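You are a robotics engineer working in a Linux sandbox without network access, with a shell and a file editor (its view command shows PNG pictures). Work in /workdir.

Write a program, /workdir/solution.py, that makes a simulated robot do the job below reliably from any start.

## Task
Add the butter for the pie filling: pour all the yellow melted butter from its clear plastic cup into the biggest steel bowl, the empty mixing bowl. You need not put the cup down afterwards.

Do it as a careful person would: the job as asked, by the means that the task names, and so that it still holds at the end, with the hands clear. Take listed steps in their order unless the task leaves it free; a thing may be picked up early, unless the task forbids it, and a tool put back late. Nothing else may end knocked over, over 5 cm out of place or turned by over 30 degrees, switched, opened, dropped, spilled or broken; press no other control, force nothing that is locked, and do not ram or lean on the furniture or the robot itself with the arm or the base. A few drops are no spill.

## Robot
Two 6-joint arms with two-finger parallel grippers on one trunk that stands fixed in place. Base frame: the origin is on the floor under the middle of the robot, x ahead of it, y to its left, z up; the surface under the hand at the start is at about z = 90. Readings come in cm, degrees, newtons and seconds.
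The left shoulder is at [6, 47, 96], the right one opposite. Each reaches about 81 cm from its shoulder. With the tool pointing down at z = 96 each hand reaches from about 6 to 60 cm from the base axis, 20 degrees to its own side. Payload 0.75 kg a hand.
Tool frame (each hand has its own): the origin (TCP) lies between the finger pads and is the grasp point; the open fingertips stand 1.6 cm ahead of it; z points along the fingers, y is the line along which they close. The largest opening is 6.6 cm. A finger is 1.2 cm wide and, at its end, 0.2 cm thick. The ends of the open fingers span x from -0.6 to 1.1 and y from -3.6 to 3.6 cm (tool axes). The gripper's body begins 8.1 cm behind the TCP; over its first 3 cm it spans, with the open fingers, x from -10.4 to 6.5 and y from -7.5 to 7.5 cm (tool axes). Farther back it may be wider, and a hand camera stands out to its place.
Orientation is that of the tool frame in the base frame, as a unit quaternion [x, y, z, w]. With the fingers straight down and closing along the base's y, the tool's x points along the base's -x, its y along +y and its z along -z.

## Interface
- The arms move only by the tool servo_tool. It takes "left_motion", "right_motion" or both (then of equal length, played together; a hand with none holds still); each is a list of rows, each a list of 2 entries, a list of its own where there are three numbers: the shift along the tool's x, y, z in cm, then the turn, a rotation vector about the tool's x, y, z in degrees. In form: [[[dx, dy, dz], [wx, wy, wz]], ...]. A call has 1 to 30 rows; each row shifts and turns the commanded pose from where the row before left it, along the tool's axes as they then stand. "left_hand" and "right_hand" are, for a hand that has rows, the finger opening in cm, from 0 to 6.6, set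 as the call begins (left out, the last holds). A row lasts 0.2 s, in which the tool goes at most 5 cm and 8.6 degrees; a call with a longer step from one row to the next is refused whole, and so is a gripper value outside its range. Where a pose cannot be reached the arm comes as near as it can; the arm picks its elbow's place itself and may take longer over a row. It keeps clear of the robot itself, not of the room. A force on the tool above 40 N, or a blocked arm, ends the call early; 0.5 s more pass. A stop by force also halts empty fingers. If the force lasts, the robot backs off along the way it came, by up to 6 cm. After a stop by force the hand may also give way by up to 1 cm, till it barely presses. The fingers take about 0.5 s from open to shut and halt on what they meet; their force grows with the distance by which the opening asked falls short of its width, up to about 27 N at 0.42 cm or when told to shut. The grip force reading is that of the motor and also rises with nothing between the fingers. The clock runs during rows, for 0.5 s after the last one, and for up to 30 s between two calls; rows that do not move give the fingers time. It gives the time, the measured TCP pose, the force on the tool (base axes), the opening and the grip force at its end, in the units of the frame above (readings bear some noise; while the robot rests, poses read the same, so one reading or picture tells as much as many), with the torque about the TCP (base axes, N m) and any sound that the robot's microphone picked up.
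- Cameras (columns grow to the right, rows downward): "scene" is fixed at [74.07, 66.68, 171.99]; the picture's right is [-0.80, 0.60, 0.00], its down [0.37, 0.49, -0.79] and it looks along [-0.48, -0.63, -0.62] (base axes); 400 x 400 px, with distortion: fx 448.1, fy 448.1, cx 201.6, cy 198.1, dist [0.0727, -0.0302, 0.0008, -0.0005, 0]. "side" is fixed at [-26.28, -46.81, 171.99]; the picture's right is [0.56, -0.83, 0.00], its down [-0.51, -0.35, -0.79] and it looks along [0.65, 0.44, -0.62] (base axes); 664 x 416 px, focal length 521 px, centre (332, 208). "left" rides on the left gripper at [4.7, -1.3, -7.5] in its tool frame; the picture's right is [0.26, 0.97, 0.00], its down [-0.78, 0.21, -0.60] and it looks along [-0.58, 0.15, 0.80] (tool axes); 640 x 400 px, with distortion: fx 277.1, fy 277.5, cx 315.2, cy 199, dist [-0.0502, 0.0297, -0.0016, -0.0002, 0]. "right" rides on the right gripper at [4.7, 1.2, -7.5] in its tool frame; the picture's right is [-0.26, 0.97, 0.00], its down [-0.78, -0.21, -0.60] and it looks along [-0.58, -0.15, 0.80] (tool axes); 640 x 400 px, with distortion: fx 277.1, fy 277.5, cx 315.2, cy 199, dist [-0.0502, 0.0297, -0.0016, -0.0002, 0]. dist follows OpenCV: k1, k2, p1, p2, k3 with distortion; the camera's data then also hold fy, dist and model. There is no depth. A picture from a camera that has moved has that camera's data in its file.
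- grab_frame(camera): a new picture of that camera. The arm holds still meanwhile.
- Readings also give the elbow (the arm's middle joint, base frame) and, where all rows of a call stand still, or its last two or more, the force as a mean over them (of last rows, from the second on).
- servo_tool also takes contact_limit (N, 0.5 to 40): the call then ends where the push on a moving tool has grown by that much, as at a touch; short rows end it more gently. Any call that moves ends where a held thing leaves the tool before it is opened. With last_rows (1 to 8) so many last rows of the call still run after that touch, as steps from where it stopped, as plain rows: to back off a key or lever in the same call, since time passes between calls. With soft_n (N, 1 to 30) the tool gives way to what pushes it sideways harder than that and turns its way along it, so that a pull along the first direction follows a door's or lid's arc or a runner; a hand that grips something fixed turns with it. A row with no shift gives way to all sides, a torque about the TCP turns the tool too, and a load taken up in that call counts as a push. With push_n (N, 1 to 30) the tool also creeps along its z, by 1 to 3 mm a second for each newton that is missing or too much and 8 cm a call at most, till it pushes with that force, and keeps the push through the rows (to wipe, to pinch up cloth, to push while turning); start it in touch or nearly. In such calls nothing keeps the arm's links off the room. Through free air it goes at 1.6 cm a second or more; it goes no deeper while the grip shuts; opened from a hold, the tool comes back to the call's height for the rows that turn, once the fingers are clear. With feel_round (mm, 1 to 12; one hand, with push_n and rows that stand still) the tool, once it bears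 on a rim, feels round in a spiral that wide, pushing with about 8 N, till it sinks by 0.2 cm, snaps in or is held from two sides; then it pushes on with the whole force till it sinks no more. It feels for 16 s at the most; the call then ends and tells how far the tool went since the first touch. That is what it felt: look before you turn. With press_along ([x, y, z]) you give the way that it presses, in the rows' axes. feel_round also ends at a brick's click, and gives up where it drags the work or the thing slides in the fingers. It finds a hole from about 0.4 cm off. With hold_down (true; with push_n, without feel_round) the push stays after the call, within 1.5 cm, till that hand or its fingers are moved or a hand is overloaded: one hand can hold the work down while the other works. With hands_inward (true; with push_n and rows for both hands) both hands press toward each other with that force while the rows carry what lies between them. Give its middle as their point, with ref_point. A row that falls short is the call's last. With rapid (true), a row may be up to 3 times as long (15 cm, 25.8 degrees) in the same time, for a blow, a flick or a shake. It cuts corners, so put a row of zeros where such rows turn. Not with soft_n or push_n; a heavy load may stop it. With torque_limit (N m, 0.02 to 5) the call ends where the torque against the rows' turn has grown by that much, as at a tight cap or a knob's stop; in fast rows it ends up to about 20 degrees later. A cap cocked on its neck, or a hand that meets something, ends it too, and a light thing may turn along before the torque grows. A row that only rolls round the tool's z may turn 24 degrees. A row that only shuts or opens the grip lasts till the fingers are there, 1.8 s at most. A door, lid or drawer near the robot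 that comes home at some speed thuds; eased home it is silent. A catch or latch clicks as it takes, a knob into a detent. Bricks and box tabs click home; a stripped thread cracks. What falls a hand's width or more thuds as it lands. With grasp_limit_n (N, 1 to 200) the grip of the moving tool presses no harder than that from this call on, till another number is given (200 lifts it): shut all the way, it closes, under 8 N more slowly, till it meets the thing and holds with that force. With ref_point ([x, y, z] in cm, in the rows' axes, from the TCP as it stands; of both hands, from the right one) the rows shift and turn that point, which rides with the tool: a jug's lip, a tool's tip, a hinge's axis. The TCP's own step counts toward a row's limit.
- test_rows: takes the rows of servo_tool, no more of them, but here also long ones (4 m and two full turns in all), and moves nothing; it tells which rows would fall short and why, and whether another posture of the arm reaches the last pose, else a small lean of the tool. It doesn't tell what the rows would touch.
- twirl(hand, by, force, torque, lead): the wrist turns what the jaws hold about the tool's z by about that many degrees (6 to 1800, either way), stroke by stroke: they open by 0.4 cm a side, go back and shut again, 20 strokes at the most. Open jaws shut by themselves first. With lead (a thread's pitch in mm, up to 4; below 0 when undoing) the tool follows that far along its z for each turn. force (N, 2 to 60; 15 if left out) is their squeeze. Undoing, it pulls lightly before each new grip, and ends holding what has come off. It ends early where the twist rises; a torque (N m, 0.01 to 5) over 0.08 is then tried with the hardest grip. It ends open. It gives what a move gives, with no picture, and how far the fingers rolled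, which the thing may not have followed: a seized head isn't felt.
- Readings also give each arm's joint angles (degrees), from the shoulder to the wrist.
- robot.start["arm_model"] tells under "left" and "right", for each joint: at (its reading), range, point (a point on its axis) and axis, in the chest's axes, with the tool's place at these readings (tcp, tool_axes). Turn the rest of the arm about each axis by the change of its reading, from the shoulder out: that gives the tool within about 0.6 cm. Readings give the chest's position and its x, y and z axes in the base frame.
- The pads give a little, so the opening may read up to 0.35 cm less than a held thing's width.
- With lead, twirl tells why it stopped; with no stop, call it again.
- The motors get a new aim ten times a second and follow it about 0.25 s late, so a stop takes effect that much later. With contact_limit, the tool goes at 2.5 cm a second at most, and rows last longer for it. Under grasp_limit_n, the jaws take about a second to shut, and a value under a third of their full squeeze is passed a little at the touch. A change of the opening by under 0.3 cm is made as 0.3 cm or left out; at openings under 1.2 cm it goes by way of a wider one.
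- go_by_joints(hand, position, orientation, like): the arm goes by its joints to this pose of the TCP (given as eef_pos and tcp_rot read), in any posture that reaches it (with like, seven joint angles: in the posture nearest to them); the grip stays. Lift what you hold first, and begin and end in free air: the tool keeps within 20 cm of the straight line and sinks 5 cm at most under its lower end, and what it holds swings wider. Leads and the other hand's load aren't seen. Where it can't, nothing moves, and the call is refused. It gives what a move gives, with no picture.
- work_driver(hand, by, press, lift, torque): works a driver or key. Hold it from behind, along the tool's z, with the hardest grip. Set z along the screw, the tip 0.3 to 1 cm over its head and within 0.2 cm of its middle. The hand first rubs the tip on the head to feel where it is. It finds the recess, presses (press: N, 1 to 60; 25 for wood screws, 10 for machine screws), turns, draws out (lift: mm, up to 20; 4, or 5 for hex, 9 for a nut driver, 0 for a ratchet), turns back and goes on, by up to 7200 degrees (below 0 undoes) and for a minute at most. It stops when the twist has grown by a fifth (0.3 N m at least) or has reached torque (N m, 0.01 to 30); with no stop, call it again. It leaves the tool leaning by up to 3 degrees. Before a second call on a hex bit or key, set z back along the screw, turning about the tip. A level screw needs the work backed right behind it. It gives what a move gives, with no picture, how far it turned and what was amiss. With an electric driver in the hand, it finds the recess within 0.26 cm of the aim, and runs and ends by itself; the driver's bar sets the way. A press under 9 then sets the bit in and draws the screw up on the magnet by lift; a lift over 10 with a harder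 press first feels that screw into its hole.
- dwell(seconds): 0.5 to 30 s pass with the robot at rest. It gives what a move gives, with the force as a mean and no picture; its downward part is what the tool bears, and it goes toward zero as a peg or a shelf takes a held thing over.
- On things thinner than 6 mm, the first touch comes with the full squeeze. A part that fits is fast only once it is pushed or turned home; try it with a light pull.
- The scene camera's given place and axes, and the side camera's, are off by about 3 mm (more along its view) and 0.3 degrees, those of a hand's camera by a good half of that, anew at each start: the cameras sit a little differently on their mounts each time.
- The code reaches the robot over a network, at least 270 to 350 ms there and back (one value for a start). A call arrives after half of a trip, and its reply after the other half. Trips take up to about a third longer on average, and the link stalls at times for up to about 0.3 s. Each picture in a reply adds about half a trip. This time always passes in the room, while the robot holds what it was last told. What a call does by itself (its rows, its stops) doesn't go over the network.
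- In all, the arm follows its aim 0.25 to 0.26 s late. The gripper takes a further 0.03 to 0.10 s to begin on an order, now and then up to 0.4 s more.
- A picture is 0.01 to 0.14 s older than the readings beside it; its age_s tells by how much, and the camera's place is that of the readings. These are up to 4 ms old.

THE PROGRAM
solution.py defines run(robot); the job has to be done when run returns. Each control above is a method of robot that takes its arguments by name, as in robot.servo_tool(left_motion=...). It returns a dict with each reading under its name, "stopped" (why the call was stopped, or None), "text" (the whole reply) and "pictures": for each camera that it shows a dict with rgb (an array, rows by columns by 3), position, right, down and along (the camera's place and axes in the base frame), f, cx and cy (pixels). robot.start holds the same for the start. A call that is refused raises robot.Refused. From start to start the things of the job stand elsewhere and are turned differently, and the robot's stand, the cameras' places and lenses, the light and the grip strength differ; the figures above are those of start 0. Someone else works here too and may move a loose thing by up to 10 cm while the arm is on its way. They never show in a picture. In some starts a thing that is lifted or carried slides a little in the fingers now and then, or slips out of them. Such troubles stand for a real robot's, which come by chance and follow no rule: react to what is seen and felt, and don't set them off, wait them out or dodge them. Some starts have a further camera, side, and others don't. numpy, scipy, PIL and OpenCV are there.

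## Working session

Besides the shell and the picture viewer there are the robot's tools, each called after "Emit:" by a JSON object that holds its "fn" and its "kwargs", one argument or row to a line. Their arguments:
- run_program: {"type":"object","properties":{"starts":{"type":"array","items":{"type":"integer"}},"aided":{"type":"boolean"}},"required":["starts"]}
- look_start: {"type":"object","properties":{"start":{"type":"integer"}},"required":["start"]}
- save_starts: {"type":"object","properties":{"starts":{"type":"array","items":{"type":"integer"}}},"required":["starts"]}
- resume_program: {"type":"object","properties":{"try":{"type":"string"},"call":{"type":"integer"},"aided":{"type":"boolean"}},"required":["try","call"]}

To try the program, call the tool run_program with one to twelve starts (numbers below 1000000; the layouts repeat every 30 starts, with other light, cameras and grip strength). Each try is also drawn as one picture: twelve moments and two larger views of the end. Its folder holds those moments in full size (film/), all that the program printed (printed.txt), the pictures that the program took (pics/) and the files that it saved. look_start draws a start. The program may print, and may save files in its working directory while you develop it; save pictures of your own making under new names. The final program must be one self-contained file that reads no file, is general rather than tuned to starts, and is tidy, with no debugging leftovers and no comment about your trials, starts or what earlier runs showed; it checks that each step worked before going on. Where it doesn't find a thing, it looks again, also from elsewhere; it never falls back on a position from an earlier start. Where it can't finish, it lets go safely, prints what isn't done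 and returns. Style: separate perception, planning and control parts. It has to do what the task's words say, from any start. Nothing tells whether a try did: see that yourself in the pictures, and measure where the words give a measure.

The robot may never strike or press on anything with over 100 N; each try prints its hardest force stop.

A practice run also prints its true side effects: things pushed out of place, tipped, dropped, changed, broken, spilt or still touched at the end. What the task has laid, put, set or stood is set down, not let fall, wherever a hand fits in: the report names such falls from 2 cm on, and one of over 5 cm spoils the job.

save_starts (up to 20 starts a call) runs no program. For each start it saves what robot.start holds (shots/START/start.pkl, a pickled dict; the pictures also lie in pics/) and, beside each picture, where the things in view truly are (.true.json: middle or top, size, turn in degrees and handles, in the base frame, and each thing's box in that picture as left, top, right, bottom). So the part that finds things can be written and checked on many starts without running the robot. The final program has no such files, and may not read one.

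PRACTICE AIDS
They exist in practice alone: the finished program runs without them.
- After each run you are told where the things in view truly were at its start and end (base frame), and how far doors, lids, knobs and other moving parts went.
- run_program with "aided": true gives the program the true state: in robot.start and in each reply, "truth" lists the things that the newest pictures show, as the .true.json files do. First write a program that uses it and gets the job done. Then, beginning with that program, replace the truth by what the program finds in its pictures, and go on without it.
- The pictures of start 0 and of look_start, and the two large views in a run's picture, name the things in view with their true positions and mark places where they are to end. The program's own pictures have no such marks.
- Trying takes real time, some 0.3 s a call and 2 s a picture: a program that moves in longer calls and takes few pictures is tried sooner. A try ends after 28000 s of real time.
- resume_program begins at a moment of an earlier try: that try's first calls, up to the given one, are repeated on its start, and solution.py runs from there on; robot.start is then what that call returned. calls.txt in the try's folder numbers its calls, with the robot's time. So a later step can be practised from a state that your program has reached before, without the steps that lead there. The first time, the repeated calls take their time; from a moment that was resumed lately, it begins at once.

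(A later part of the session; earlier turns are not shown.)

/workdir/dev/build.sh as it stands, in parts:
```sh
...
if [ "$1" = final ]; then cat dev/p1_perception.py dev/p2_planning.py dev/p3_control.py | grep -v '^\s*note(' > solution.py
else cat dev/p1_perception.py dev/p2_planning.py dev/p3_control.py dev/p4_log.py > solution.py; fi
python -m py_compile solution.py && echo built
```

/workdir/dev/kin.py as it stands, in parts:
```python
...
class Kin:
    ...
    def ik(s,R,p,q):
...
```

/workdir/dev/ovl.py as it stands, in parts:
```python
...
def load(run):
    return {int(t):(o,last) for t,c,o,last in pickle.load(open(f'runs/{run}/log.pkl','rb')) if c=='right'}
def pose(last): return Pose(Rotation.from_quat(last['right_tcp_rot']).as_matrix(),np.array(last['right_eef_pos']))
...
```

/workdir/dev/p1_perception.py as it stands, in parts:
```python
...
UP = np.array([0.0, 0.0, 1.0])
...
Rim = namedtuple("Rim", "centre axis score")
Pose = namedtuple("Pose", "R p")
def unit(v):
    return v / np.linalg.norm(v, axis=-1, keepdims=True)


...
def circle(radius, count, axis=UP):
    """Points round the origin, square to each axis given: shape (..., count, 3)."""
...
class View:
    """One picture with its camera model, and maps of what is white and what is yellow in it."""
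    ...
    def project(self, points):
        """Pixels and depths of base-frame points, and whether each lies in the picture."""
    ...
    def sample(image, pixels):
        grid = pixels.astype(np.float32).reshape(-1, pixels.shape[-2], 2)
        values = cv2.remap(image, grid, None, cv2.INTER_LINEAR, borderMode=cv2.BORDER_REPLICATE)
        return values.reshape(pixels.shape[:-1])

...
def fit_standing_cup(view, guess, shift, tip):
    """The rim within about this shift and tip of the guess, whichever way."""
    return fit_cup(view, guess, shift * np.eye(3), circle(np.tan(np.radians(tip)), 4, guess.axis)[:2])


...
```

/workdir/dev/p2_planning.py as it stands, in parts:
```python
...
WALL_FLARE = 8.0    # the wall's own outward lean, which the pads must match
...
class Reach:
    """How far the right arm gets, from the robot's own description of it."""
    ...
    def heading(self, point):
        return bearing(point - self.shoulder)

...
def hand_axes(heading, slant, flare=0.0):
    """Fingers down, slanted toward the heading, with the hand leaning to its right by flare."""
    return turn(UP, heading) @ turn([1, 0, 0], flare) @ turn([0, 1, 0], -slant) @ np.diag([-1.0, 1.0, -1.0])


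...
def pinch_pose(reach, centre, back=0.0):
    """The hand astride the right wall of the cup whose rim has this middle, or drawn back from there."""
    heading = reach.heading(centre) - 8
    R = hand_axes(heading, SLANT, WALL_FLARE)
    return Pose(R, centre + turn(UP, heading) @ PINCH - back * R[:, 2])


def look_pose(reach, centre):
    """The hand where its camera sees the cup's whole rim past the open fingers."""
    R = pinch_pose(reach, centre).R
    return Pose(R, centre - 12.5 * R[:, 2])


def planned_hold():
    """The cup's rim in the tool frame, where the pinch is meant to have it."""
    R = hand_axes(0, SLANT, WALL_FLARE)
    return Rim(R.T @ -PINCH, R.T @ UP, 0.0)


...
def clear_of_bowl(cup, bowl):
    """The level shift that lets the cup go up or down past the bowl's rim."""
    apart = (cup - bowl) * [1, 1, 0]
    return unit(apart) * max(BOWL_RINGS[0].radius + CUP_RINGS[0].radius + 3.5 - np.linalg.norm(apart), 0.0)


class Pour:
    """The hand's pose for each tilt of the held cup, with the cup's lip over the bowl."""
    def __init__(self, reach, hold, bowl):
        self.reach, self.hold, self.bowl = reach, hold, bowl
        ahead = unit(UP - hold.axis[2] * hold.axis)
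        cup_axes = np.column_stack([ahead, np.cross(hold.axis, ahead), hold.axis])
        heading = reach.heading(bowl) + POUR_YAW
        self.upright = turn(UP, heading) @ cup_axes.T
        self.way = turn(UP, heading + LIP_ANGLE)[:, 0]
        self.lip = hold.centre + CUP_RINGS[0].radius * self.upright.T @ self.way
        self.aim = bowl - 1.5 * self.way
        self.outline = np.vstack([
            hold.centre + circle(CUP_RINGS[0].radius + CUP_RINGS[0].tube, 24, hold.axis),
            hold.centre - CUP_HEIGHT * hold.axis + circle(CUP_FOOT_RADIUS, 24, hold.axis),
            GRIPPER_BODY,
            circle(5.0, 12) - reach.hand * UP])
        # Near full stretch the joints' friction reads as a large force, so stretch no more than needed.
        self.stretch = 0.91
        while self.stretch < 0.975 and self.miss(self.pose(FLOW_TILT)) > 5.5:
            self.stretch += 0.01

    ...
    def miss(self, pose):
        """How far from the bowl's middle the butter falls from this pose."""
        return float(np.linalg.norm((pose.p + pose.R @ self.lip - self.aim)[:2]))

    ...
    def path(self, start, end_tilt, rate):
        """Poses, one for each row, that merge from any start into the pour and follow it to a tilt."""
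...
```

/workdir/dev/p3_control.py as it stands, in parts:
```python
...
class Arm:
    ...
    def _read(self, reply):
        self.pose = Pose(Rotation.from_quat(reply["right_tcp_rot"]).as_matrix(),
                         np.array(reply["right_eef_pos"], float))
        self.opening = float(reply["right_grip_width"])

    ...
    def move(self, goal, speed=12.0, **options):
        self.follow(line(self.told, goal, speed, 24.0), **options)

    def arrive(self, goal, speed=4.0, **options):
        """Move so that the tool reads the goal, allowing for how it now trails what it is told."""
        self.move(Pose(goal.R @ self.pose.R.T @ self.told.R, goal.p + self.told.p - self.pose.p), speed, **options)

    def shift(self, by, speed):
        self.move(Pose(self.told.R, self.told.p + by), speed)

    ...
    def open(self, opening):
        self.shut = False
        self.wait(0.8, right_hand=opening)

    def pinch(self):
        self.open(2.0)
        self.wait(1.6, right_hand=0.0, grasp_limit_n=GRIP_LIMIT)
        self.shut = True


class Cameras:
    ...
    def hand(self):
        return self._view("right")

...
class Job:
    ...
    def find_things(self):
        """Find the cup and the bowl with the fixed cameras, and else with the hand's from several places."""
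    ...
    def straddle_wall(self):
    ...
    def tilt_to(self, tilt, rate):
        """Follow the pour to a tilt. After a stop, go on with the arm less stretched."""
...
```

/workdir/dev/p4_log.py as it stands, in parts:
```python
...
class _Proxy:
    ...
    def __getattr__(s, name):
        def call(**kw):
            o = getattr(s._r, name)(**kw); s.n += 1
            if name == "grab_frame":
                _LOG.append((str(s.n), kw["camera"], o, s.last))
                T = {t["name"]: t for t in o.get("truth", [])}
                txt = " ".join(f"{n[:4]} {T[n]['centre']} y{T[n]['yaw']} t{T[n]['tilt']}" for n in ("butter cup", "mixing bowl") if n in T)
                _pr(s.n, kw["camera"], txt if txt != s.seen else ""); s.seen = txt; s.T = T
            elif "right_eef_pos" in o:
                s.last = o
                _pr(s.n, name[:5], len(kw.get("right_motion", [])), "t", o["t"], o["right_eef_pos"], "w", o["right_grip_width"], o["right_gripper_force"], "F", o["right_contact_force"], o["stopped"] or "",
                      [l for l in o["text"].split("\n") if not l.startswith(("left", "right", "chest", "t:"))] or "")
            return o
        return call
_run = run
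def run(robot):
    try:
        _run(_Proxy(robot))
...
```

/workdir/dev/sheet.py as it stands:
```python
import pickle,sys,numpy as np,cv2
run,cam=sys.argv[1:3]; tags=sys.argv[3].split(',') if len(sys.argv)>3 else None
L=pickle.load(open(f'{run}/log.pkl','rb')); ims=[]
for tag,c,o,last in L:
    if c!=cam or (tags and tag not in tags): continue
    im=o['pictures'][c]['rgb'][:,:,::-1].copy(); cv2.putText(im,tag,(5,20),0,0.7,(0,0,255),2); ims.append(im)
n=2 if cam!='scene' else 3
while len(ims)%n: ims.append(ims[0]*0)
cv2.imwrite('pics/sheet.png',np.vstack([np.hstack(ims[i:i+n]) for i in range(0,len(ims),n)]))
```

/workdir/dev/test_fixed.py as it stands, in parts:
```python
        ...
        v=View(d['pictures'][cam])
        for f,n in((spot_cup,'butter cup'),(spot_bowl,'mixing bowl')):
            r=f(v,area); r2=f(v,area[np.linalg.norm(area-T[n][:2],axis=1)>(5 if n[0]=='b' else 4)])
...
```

View /workdir/runs/007_start19/film.png

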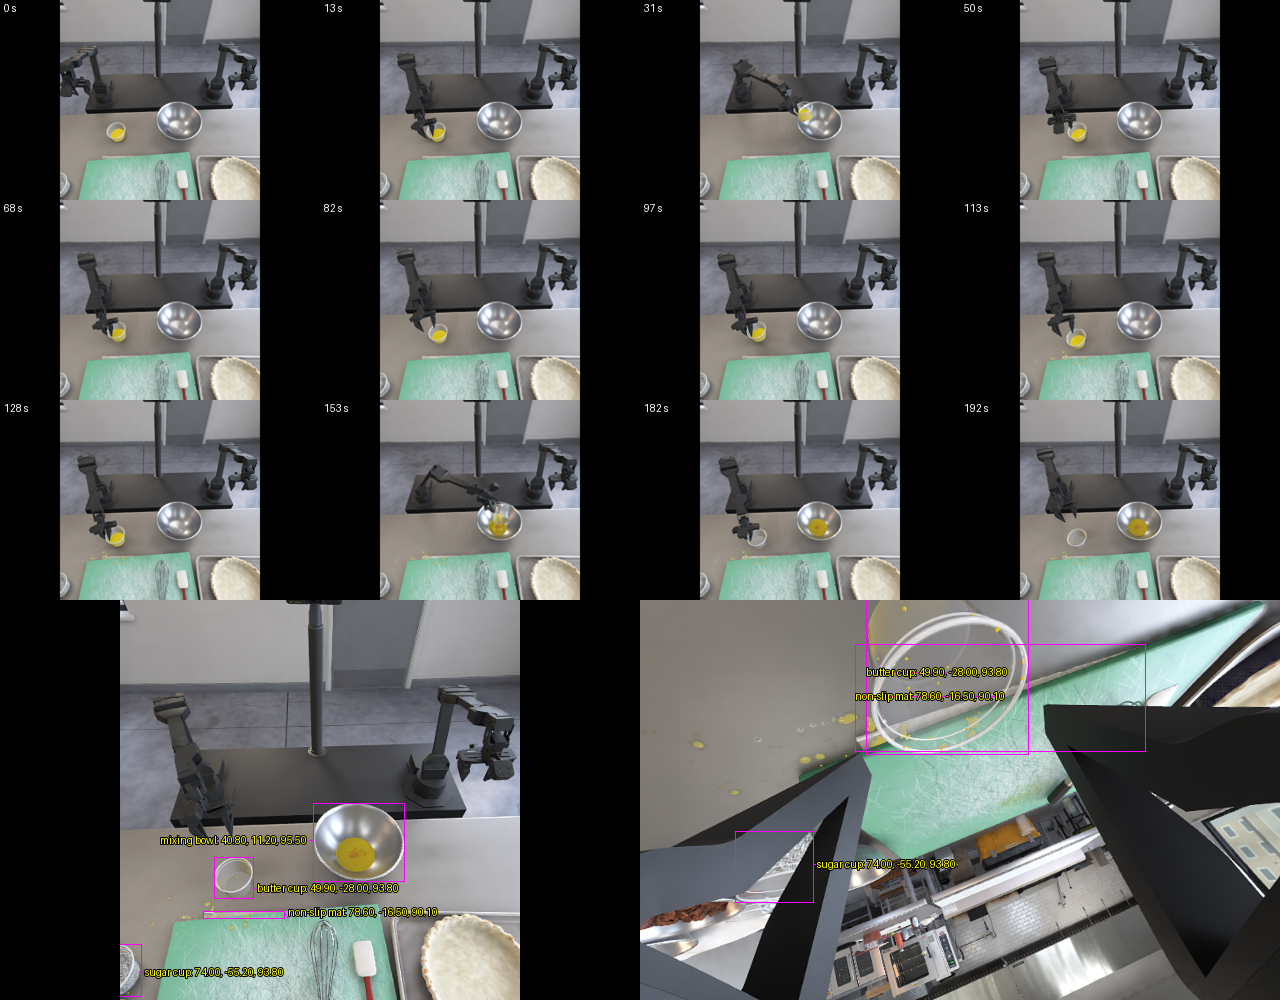

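```bash
cd /workdir && cat > dev/slides.py <<'EOF'
import sys,re,glob,pickle; sys.path.insert(0,'dev')
from ovl import *
for run in sys.argv[1:]:
    out=[]
    L={int(t):(o,last) for t,c,o,last in pickle.load(open(f'runs/{run}/log.pkl','rb'))}
    f=glob.glob(f'runs/{run}/trace.txt') or glob.glob(f'runs/{run}/printed.txt')
    for l in open(f[0]):
        m=re.match(r'(\d+) servo (\d+) t ([\d.]+) \[(.*?)\] w ([\d.]+) ([\d.]+)',l)
        if m:
            w=float(m[5]); z=float(m[4].split(',')[2])
            if w<1.5: out.append(f'{w:.2f}@{z:.0f}')
            elif out and out[-1]!='||': out.append('||')
        m=re.match(r'(\d+) right',l)
        if m and int(m[1]) in L:
            o,last=L[int(m[1])]; T={t['name']:t for t in o.get('truth',[])}
            if last['right_grip_width']<1.5 and 'butter cup' in T:
                P=pose(last); tm=P.R.T@(np.array(T['butter cup']['centre'])-P.p)
                out.append(f'({tm[0]:.1f},{tm[2]:.1f})')
    print(run[4:].replace('start',''),' '.join(out))
EOF
python dev/slides.py 004_start{2..7} 006_start{7..12} 007_start{13..19} 007_start{30..34}
```

```text
2 0.39@96 0.39@99 (1.8,2.0) 0.33@110 0.30@111 (1.5,2.4) 0.30@109 0.30@116 (1.5,2.3) 0.27@114 (0.8,2.1) 0.27@119 (0.5,2.0) (0.5,2.1) 0.24@111 0.24@112 (1.4,2.5) 0.24@97 ||
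3 0.53@96 0.53@99 (1.3,1.8) 0.47@110 0.47@111 (0.9,2.0) 0.47@110 0.45@113 (0.7,1.8) 0.44@115 (0.4,1.7) 0.44@121 (0.3,1.8) (0.3,1.8) 0.33@113 0.29@112 (0.5,2.4) 0.29@96 ||
4 0.76@95 0.59@98 (0.9,1.3) 0.59@110 0.53@111 (0.7,1.7) 0.53@109 0.49@115 (0.5,1.5) 0.46@113 (0.0,1.5) 0.43@121 (-0.1,1.6) (-0.1,1.6) 0.40@111 0.36@112 (-0.0,2.2) 0.40@96 ||
5 0.34@96 0.34@99 (2.1,1.7) 0.34@110 0.34@111 (1.9,1.9) 0.34@111 0.34@115 (1.9,1.7) 0.31@113 (0.9,1.7) 0.31@120 (0.6,1.7) (0.7,1.7) 0.31@111 0.31@112 (2.1,1.9) 0.31@96 ||
6 0.29@96 0.29@99 (1.0,1.7) 0.29@110 0.29@111 (1.0,1.8) 0.29@111 0.29@115 (1.3,1.9) 0.28@114 (0.9,2.0) 0.28@120 (0.8,1.9) (0.8,1.9) 0.28@110 0.28@112 (1.0,1.8) 0.28@96 ||
7 0.49@96 0.43@98 (1.5,1.5) 0.33@110 0.26@111 (1.5,2.1) 0.26@110 0.26@115 (1.8,3.0) 0.26@113
7 0.84@95 0.82@98 (1.9,0.5) 0.82@111 0.82@110 (2.0,0.5) 0.82@114 (2.5,1.0) 0.82@115 0.79@119 0.79@125 0.79@124 0.34@109 0.23@112 0.23@99 0.26@96 ||
8 0.30@95 0.29@98 (0.8,1.1) 0.26@111 0.26@111 (1.3,1.1) 0.26@113 (1.4,1.5) 0.26@114 0.24@117 0.24@124 0.24@124 0.24@109 0.24@112 0.24@99 0.24@95 ||
9 0.58@95 0.54@98 (1.4,1.3) 0.54@112 0.54@111 (1.4,1.5) 0.54@114 (1.2,1.2) 0.54@115 0.51@118 0.51@125 0.51@125 0.51@110 0.51@113 0.51@98 0.51@95 ||
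10 0.32@95 0.32@98 (0.7,1.3) 0.32@111 0.32@111 (1.1,1.0) 0.30@114 (1.4,1.6) 0.30@115 0.28@118 0.28@125 0.28@124 0.28@110 0.28@112 0.28@100 0.28@96 ||
11 0.78@96 0.78@98 (2.0,0.8) 0.44@111 0.41@111 (1.0,1.9) 0.41@114 (1.2,2.3) 0.41@115 0.37@117 0.37@124 0.37@124 0.34@110 0.34@112 0.34@100 0.37@96 ||
12 0.29@95 0.29@98 (0.7,1.2) 0.29@111 0.29@111 (1.1,0.9) 0.29@114 (1.6,1.8) 0.29@115 0.25@118 0.25@124 0.25@124 0.22@109 0.22@112 0.22@99 0.22@96 ||
13 0.82@95 0.82@97 (2.3,0.7) 0.82@109 0.82@110 (2.0,0.5) 0.82@114 (1.5,0.2) 0.82@114 0.77@116 0.77@123 0.77@123 0.77@109 0.74@112 (2.1,0.7) 0.74@99 0.74@96 0.74@96 (2.2,0.6) 0.34@96 0.31@96 ||
14 0.56@95 0.44@98 (1.4,1.2) 0.44@111 0.36@111 (1.1,1.4) 0.28@113 (0.8,1.4) 0.26@114 0.24@116 0.20@123 0.20@123 0.18@110 0.18@113 (1.1,2.9) 0.18@100 0.18@96 ||
15 0.70@95 0.70@98 (1.7,1.2) 0.70@110 0.57@111 (1.2,1.4) 0.49@112 (0.8,1.6) 0.49@113 0.42@116 0.39@123 0.39@123 0.31@110 0.31@111 (0.2,1.7) 0.29@99 0.31@95 ||
16 0.70@95 0.70@98 (1.2,0.4) 0.70@112 0.20@112 (0.1,1.1) 0.20@112 0.20@112 (0.3,1.3) 0.20@98 0.23@95 || 0.40@95 0.38@98 (0.8,1.3) 0.38@111 0.38@112 (0.8,1.1) 0.38@111 (0.8,1.4) 0.35@112 0.33@117 0.33@123 0.33@123 0.25@110 0.25@112 (0.7,1.5) 0.25@100 0.25@95 ||
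17 0.84@95 0.82@98 (2.0,0.9) 0.30@111 0.30@111 (0.3,2.1) 0.29@113 (0.3,2.3) 0.29@113 0.27@113 0.25@122 0.25@122 0.21@110 0.19@112 (0.2,2.0) 0.19@99 0.19@95 ||
18 0.80@95 0.27@98 (2.3,4.2) 0.27@110 0.27@110 (2.1,4.1) 0.27@113 (1.9,3.9) 0.27@110 0.27@112 (2.3,4.3) 0.27@100 0.30@98 0.30@98 (2.4,3.7) 0.30@98 0.34@98 0.38@98 (3.2,2.9) 0.46@98 0.46@98
19 0.84@95 0.84@98 (1.3,0.2) 0.84@110 0.26@110 (0.3,1.4) 0.26@110 0.20@110 (0.5,2.0) 0.20@99 0.20@96 || 0.70@95 0.35@98 (1.4,3.2) || 0.70@95 0.70@98 (0.9,0.4) 0.00@111 || 0.67@95 0.67@98 (1.0,0.9) 0.67@111 0.67@112 (1.2,0.8) 0.67@114 (1.6,1.1) 0.67@114 0.41@117 0.41@123 0.41@123 0.41@110 0.38@112 (0.2,1.4) 0.38@100 0.38@96 ||
30 0.68@96 0.31@99 (1.7,2.0) 0.31@112 0.25@112 (0.8,2.7) 0.25@114 (0.6,2.2) 0.25@114 0.23@115 0.23@123 0.23@123 0.21@111 0.20@113 (1.2,2.7) 0.20@99 0.21@96 ||
31 0.67@95 0.67@98 (1.5,0.6) 0.67@111 0.67@111 (1.4,0.7) 0.63@114 (1.2,0.4) 0.63@113 0.59@116 0.59@123 0.59@123 0.59@110 0.59@112 (1.4,0.8) 0.59@98 0.59@95 ||
32 0.72@95 0.53@98 (1.5,1.6) 0.53@111 0.53@112 (1.3,1.6) 0.53@113 (1.2,1.5) 0.53@113 0.48@116 0.48@123 0.48@123 0.48@110 0.48@112 (1.3,1.6) 0.48@100 0.48@95 ||
33 0.70@95 0.70@98 (1.7,0.6) 0.70@111 0.68@111 (1.6,0.6) 0.68@114 (1.5,0.5) 0.68@111 0.65@116 0.65@123 0.65@123 0.65@110 0.65@112 (1.6,0.7) 0.65@99 0.65@95 ||
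34 0.58@95 0.34@98 (-0.0,2.0) 0.34@99 (-0.0,2.0) 0.34@98 0.38@95 || 0.70@95 0.61@98 (1.0,0.7) 0.26@111 0.26@111 (0.2,1.3) 0.26@113 (0.1,1.1) 0.26@113 0.20@116 0.20@123 0.20@123 0.20@110 0.20@112 (0.2,1.5) 0.18@98 0.20@95 0.20@95 (0.3,1.8) 0.20@95 0.23@95 ||
```

```bash
cd /workdir && grep "heard" runs/007_start19/trace.txt | cut -c150-500; python dev/sheet.py runs/007_start18 right 14,19,23,28 && cp pics/sheet.png pics/a.png; python dev/sheet.py runs/007_start19 right 14,19,42,58
```

```text
ed pose is now the measured one ['heard: thud', 'stopped in row 11 (right hand): the held thing left the tool; the commanded pose is now the measured one']
```

View /workdir/pics/sheet.png

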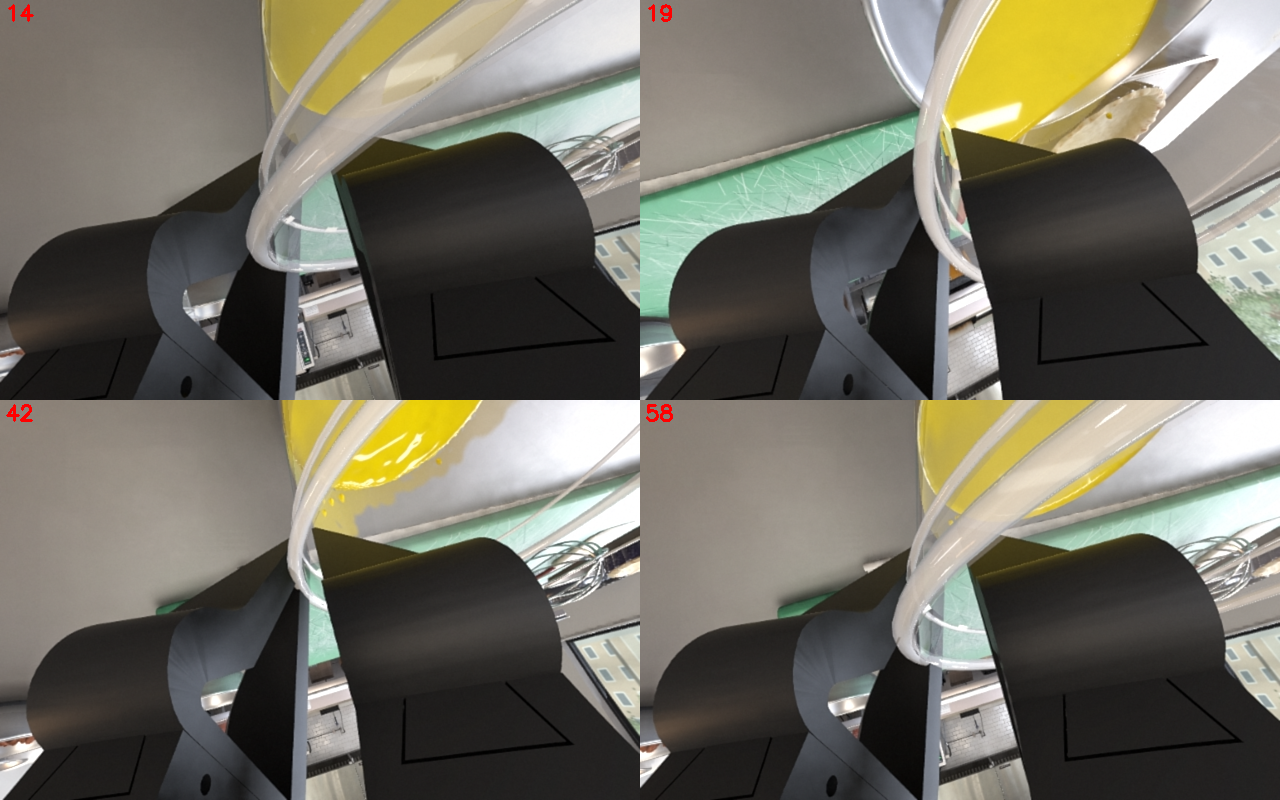

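```bash
cd /workdir && cat dev/exp3.py; cat > dev/test_plan2.py <<'EOF'
import sys,pickle,itertools; sys.path.insert(0,'dev')
exec(open('dev/p1_perception.py').read()+open('dev/p2_planning.py').read())
from kin import Kin
np.set_printoptions(precision=0,suppress=True,linewidth=220)
st=pickle.load(open('shots/0/start.pkl','rb')); k=Kin(st,'right'); reach=Reach(st)
g=np.array([[x,y,z] for x in np.linspace(-10.4,6.5,12) for y in np.linspace(-7.5,7.5,12) for z in(-8.1,-11.1)])
D=68
bowl=np.r_[reach.shoulder[:2]+D*np.array([np.cos(1.),np.sin(1.)]),100.7]
for (SLANT,dep),LIP_ANGLE,POUR_YAW in [((35,2.2),130,-18)]+list(itertools.product(((20,2.2),(10,2.4),(0,2.5)),(130,145,160),(-18,-35))):
    PINCH=np.array([0.0,-4.94,-dep])
    P=Pour(reach,planned_hold(),bowl); P.stretch=0.92
    q=np.array([50,20,60,0,50,0.]); Q=[];M=[];Z=[];es=0;G=[]
    for th in range(0,126,5):
        c=P.pose(th); q,e=k.ik(c.R,c.p,q); Q.append(q); M.append(P.miss(c)); lip=c.p+c.R@P.lip; Z.append(lip[2]); es=max(es,e)
        if th>=40:
            box=g@c.R.T+c.p; low=box[box[:,2]<lip[2]]; G.append(np.linalg.norm(low[:,:2]-lip[:2],axis=1).min() if len(low) else 99)
    Q=np.array(Q); print(SLANT,LIP_ANGLE,POUR_YAW,'miss0,30,40,50,60,75,90',np.array(M)[[0,6,8,10,12,15,18]],'z',np.array(Z)[[9,12,18,24]],'min|j6|',abs(Q[:,4]).min().round(),'end',Q[-1],'maxstep',abs(np.diff(Q,axis=0)).max().round(),'err',round(es,1),'gap',min(G).__round__(1))
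EOF
python dev/test_plan2.py
```

```text
def run(robot):
    global SLANT, PINCH, GRIP_FORCE
    job=Job(robot); arm=job.arm
    for SLANT,depth,ahead,GRIP_FORCE in VARIANTS:
        PINCH=np.array([ahead,-5.25+.14*depth,-depth])
        job.cup=job.eyes.locate(spot_cup,job.eyes.fixed_views())
        if not job.straddle_wall(): print('no'); continue
        job.pick_up(); up=arm.told; out=f'{SLANT} {depth} {GRIP_FORCE}:'
        def rec():
            h=job.hold; t=robot.T['butter cup']
            return f" | w{arm.opening:.2f} d{h.centre@h.axis:.1f} z{t['centre'][2]-arm.pose.p[2]:.1f} t{t['tilt']}"
        out+=rec()
        for i in range(3):
            a=Pose(turn(UP,10)@up.R,up.p+[0,0,12]); b=Pose(turn(UP,-20)@up.R,up.p+[6,-16,10])
            arm.move(a,9); arm.move(b,12); arm.move(up,12); job.check_hold(); out+=rec()
        print(out)
        arm.move(job.pinched_at,4); arm.grip(3.5); arm.shift(-12*arm.told.R[:,2])
VARIANTS=[(15,2.2,.3,22),(35,1.7,.6,22),(35,1.7,.6,6),(25,2.2,.6,22),(35,2.2,.9,40)]
35 130 -18 miss0,30,40,50,60,75,90 [12.  6.  4.  2.  0.  0.  0.] z [109. 107. 109. 114.] min|j6| 46.0 end [  63.   39.   66. -161.   70.   83.] maxstep 8.0 err 0.0 gap 3.8
20 130 -18 miss0,30,40,50,60,75,90 [17. 11.  9.  6.  4.  2.  1.] z [109. 107. 108. 114.] min|j6| 59.0 end [  67.   43.   58. -145.   75.   81.] maxstep 7.0 err 0.0 gap 3.3
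20 130 -35 miss0,30,40,50,60,75,90 [15. 12. 10.  8.  7.  6.  5.] z [109. 107. 108. 114.] min|j6| 78.0 end [  70.   43.   57. -139.   87.   66.] maxstep 5.0 err 0.0 gap 3.3
20 145 -18 miss0,30,40,50,60,75,90 [19. 10.  7.  4.  2.  0.  0.] z [109. 107. 109. 116.] min|j6| 46.0 end [  62.   41.   62. -156.   72.  114.] maxstep 9.0 err 0.0 gap 1.5
20 145 -35 miss0,30,40,50,60,75,90 [17. 10.  8.  6.  4.  2.  2.] z [109. 107. 109. 116.] min|j6| 66.0 end [  66.   44.   57. -147.   81.   95.] maxstep 6.0 err 0.0 gap 1.5
20 160 -18 miss0,30,40,50,60,75,90 [20.  9.  6.  3.  0.  0.  0.] z [109. 107. 111. 117.] min|j6| 33.0 end [  58.   44.   57. -164.   70.  145.] maxstep 14.0 err 0.0 gap 1.5
20 160 -35 miss0,30,40,50,60,75,90 [18. 10.  7.  4.  2.  0.  0.] z [109. 107. 111. 117.] min|j6| 55.0 end [  62.   44.   57. -154.   77.  125.] maxstep 8.0 err 0.0 gap 1.5
10 130 -18 miss0,30,40,50,60,75,90 [20. 13. 11.  8.  6.  3.  2.] z [109. 107. 107. 114.] min|j6| 67.0 end [  68.   43.   57. -137.   80.   95.] maxstep 6.0 err 0.0 gap 3.1
10 130 -35 miss0,30,40,50,60,75,90 [17. 14. 12. 11.  9.  7.  7.] z [109. 107. 107. 114.] min|j6| 85.0 end [  71.   43.   57. -133.   94.   82.] maxstep 5.0 err 0.0 gap 3.1
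10 145 -18 miss0,30,40,50,60,75,90 [21. 12.  9.  6.  3.  1.  0.] z [109. 107. 108. 116.] min|j6| 52.0 end [  64.   43.   58. -146.   71.  125.] maxstep 8.0 err 0.0 gap 2.9
10 145 -35 miss0,30,40,50,60,75,90 [19. 13. 10.  8.  6.  4.  3.] z [109. 107. 108. 116.] min|j6| 72.0 end [  67.   43.   57. -138.   84.  109.] maxstep 6.0 err 0.0 gap 2.9
10 160 -18 miss0,30,40,50,60,75,90 [22. 12.  8.  4.  2.  0.  0.] z [109. 108. 111. 117.] min|j6| 38.0 end [  60.   43.   57. -155.   65.  157.] maxstep 10.0 err 0.0 gap 2.4
10 160 -35 miss0,30,40,50,60,75,90 [21. 12.  9.  6.  4.  2.  1.] z [109. 108. 111. 117.] min|j6| 59.0 end [  64.   43.   57. -144.   76.  138.] maxstep 7.0 err 0.0 gap 2.4
0 130 -18 miss0,30,40,50,60,75,90 [20. 13. 11.  9.  8.  6.  5.] z [109. 109. 113. 117.] min|j6| 73.0 end [  67.   43.   57. -133.   82.  146.] maxstep 6.0 err 0.0 gap 2.5
0 130 -35 miss0,30,40,50,60,75,90 [19. 15. 13. 12. 11. 11. 10.] z [109. 109. 113. 117.] min|j6| 89.0 end [  69.   43.   57. -130.   96.  134.] maxstep 5.0 err 0.0 gap 2.5
0 145 -18 miss0,30,40,50,60,75,90 [22. 13. 10.  7.  6.  4.  3.] z [109. 110. 114. 118.] min|j6| 58.0 end [  64.   43.   57. -140.   72.  174.] maxstep 6.0 err 0.0 gap 0.8
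0 145 -35 miss0,30,40,50,60,75,90 [21. 14. 12. 10.  9.  8.  7.] z [109. 110. 114. 118.] min|j6| 77.0 end [  67.   43.   57. -134.   85.  160.] maxstep 5.0 err 0.0 gap 0.8
0 160 -18 miss0,30,40,50,60,75,90 [23. 12.  9.  6.  4.  2.  1.] z [109. 111. 114. 119.] min|j6| 43.0 end [  62.   43.   57. -149.   64.  175.] maxstep 8.0 err 10.0 gap 0.4
0 160 -35 miss0,30,40,50,60,75,90 [23. 14. 11.  8.  7.  6.  5.] z [109. 111. 114. 119.] min|j6| 63.0 end [  65.   43.   57. -139.   76.  175.] maxstep 6.0 err 4.2 gap 0.4
```

```bash
cd /workdir && cat > dev/level2.py <<'EOF'
import sys,glob; sys.path.insert(0,'dev')
from ovl import *
for run in sys.argv[1:]:
    L=load(run); o,last=L[min(L)]; v=View(o['pictures']['right'])
    T={t['name']:t for t in o['truth']}
    rim=fit_standing_cup(v,Rim(np.array(T['butter cup']['centre'])+3.6*UP,UP,0),3,7)
    best=[]
    for h in np.arange(0.2,5,.05):
        r=4.35+0.125*h; c=rim.centre-(7.4-h)*rim.axis
        ci=circle(1,120,rim.axis); far=ci@(c-v.position)>0.5*np.max(ci@(c-v.position))
        a=[v.sample(v.yellow,v.project(c+(r+d)*ci[far])[0][None]).mean() for d in(-.25,.25)]
        best.append((a[0]-a[1],h))
    m=max(best)[0]; print(run,'level %.2f'%np.mean([h for s,h in best if s>m-.02]),'%.2f'%m)
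EOF
python dev/level2.py 006_start{7..12} 007_start{13..19} 007_start{30..34}
```

```text
006_start7 level 1.27 1.00
006_start8 level 1.50 1.00
006_start9 level 1.60 1.00
006_start10 level 1.37 1.00
006_start11 level 1.37 1.00
006_start12 level 1.42 1.00
007_start13 level 1.62 1.00
007_start14 level 1.35 1.00
007_start15 level 1.55 1.00
007_start16 level 1.75 1.00
007_start17 level 1.67 1.00
007_start18 level 1.67 1.00
007_start19 level 1.50 1.00
007_start30 level 1.52 1.00
007_start31 level 1.45 1.00
007_start32 level 1.35 1.00
007_start33 level 1.32 1.00
007_start34 level 1.55 1.00
```

```bash
cd /workdir && python - <<'EOF'
s=open('dev/p2_planning.py').read()
s=s.replace('''        ahead = unit(UP - hold.axis[2] * hold.axis)
''','''        ahead = unit(np.cross([0.0, 1.0, 0.0], hold.axis))
''')
s=s.replace('''    R = pinch_pose(reach, centre).R
    return Pose(R, centre - 12.5 * R[:, 2])''','''    R = hand_axes(reach.heading(centre) - 8, 35.0, WALL_FLARE)
    return Pose(R, centre - 12.5 * R[:, 2])''')
open('dev/p2_planning.py','w').write(s)
s=open('dev/p4_log.py').read()
s=s.replace('''                s.last = o
''','''                s.last = o
                T = {t["name"]: t for t in o.get("truth", [])}
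                if "butter cup" in T:
                    R = Rotation.from_quat(o["right_tcp_rot"]).as_matrix(); t = T["butter cup"]
                    s.mid = R.T @ (np.array(t["centre"]) - o["right_eef_pos"]); s.tilt = t["tilt"]
                    o["text"] += f"\\nmid {s.mid.round(1)} t{t['tilt']}"
''')
open('dev/p4_log.py','w').write(s)
EOF
cat > dev/exp4.py <<'EOF'

def run(robot):
    global SLANT, PINCH, LIP_ANGLE
    job=Job(robot); arm=job.arm
    k=int(abs(robot.start["pictures"]["scene"]["position"][0])*100)%len(VARIANTS)
    for name,SLANT,depth,ahead in VARIANTS[k:]+VARIANTS[:k]:
        PINCH=np.array([ahead,-5.25+.14*depth,-depth]); LIP_ANGLE=140
        out=f'{name} {SLANT} {depth}:'; first=[]
        def rec():
            job.cameras.hand() if arm.holding and FRESH else None
            t=robot.T.get('butter cup')
            if not t or not arm.holding: return f" | w{arm.opening:.2f}"
            m=arm.pose.R.T@(np.array(t['centre'])-arm.pose.p); first.append(m); d=m-first[0]
            return f" | w{arm.opening:.2f} {d[0]:+.1f},{d[2]:+.1f} t{t['tilt']}"
        try:
            job.find_things(); job.straddle_wall(); job.regrasps=2
            arm.pinch(); job.pinched_at,job.hold=arm.pose,planned_hold(); out+=rec()
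            arm.shift(4.5*UP+clear_of_bowl(job.cup,job.bowl),3.); out+=rec()
            pour=Pour(job.reach,job.hold,job.bowl)
            arm.shift((pour.pose(0).p[2]+.5-arm.told.p[2])*UP,6.); job.pour=pour; out+=rec()
            job.tilt_to(0,12); out+=rec()
            job.tilt_to(30,12); job.tilt_to(0,12); out+=rec()
            job.pour=None
            arm.move(Pose(job.pinched_at.R,np.r_[job.pinched_at.p[:2],arm.told.p[2]+1]),10); out+=rec()
            for h in (2.5,0): arm.arrive(Pose(job.pinched_at.R,job.pinched_at.p+h*UP),4)
        except Setback as e:
            out+=' '+str(e)[:40]
        except Unfinished as e:
            print(out,e); return
        job.pour=None
        print(out)
        with suppress(Setback):
            arm.open(4.); arm.shift(9*UP,6)
FRESH=True
VARIANTS=[('A',0,2.8,0.),('B',0,1.8,0.),('C',15,1.8,.2),('D',24,1.6,.4),('E',35,1.5,.5),('F',15,2.8,.5)]
EOF
cat dev/p1_perception.py dev/p2_planning.py dev/p3_control.py dev/exp4.py dev/p4_log.py > solution.py; python -m py_compile solution.py
```

```text
(no output)
```

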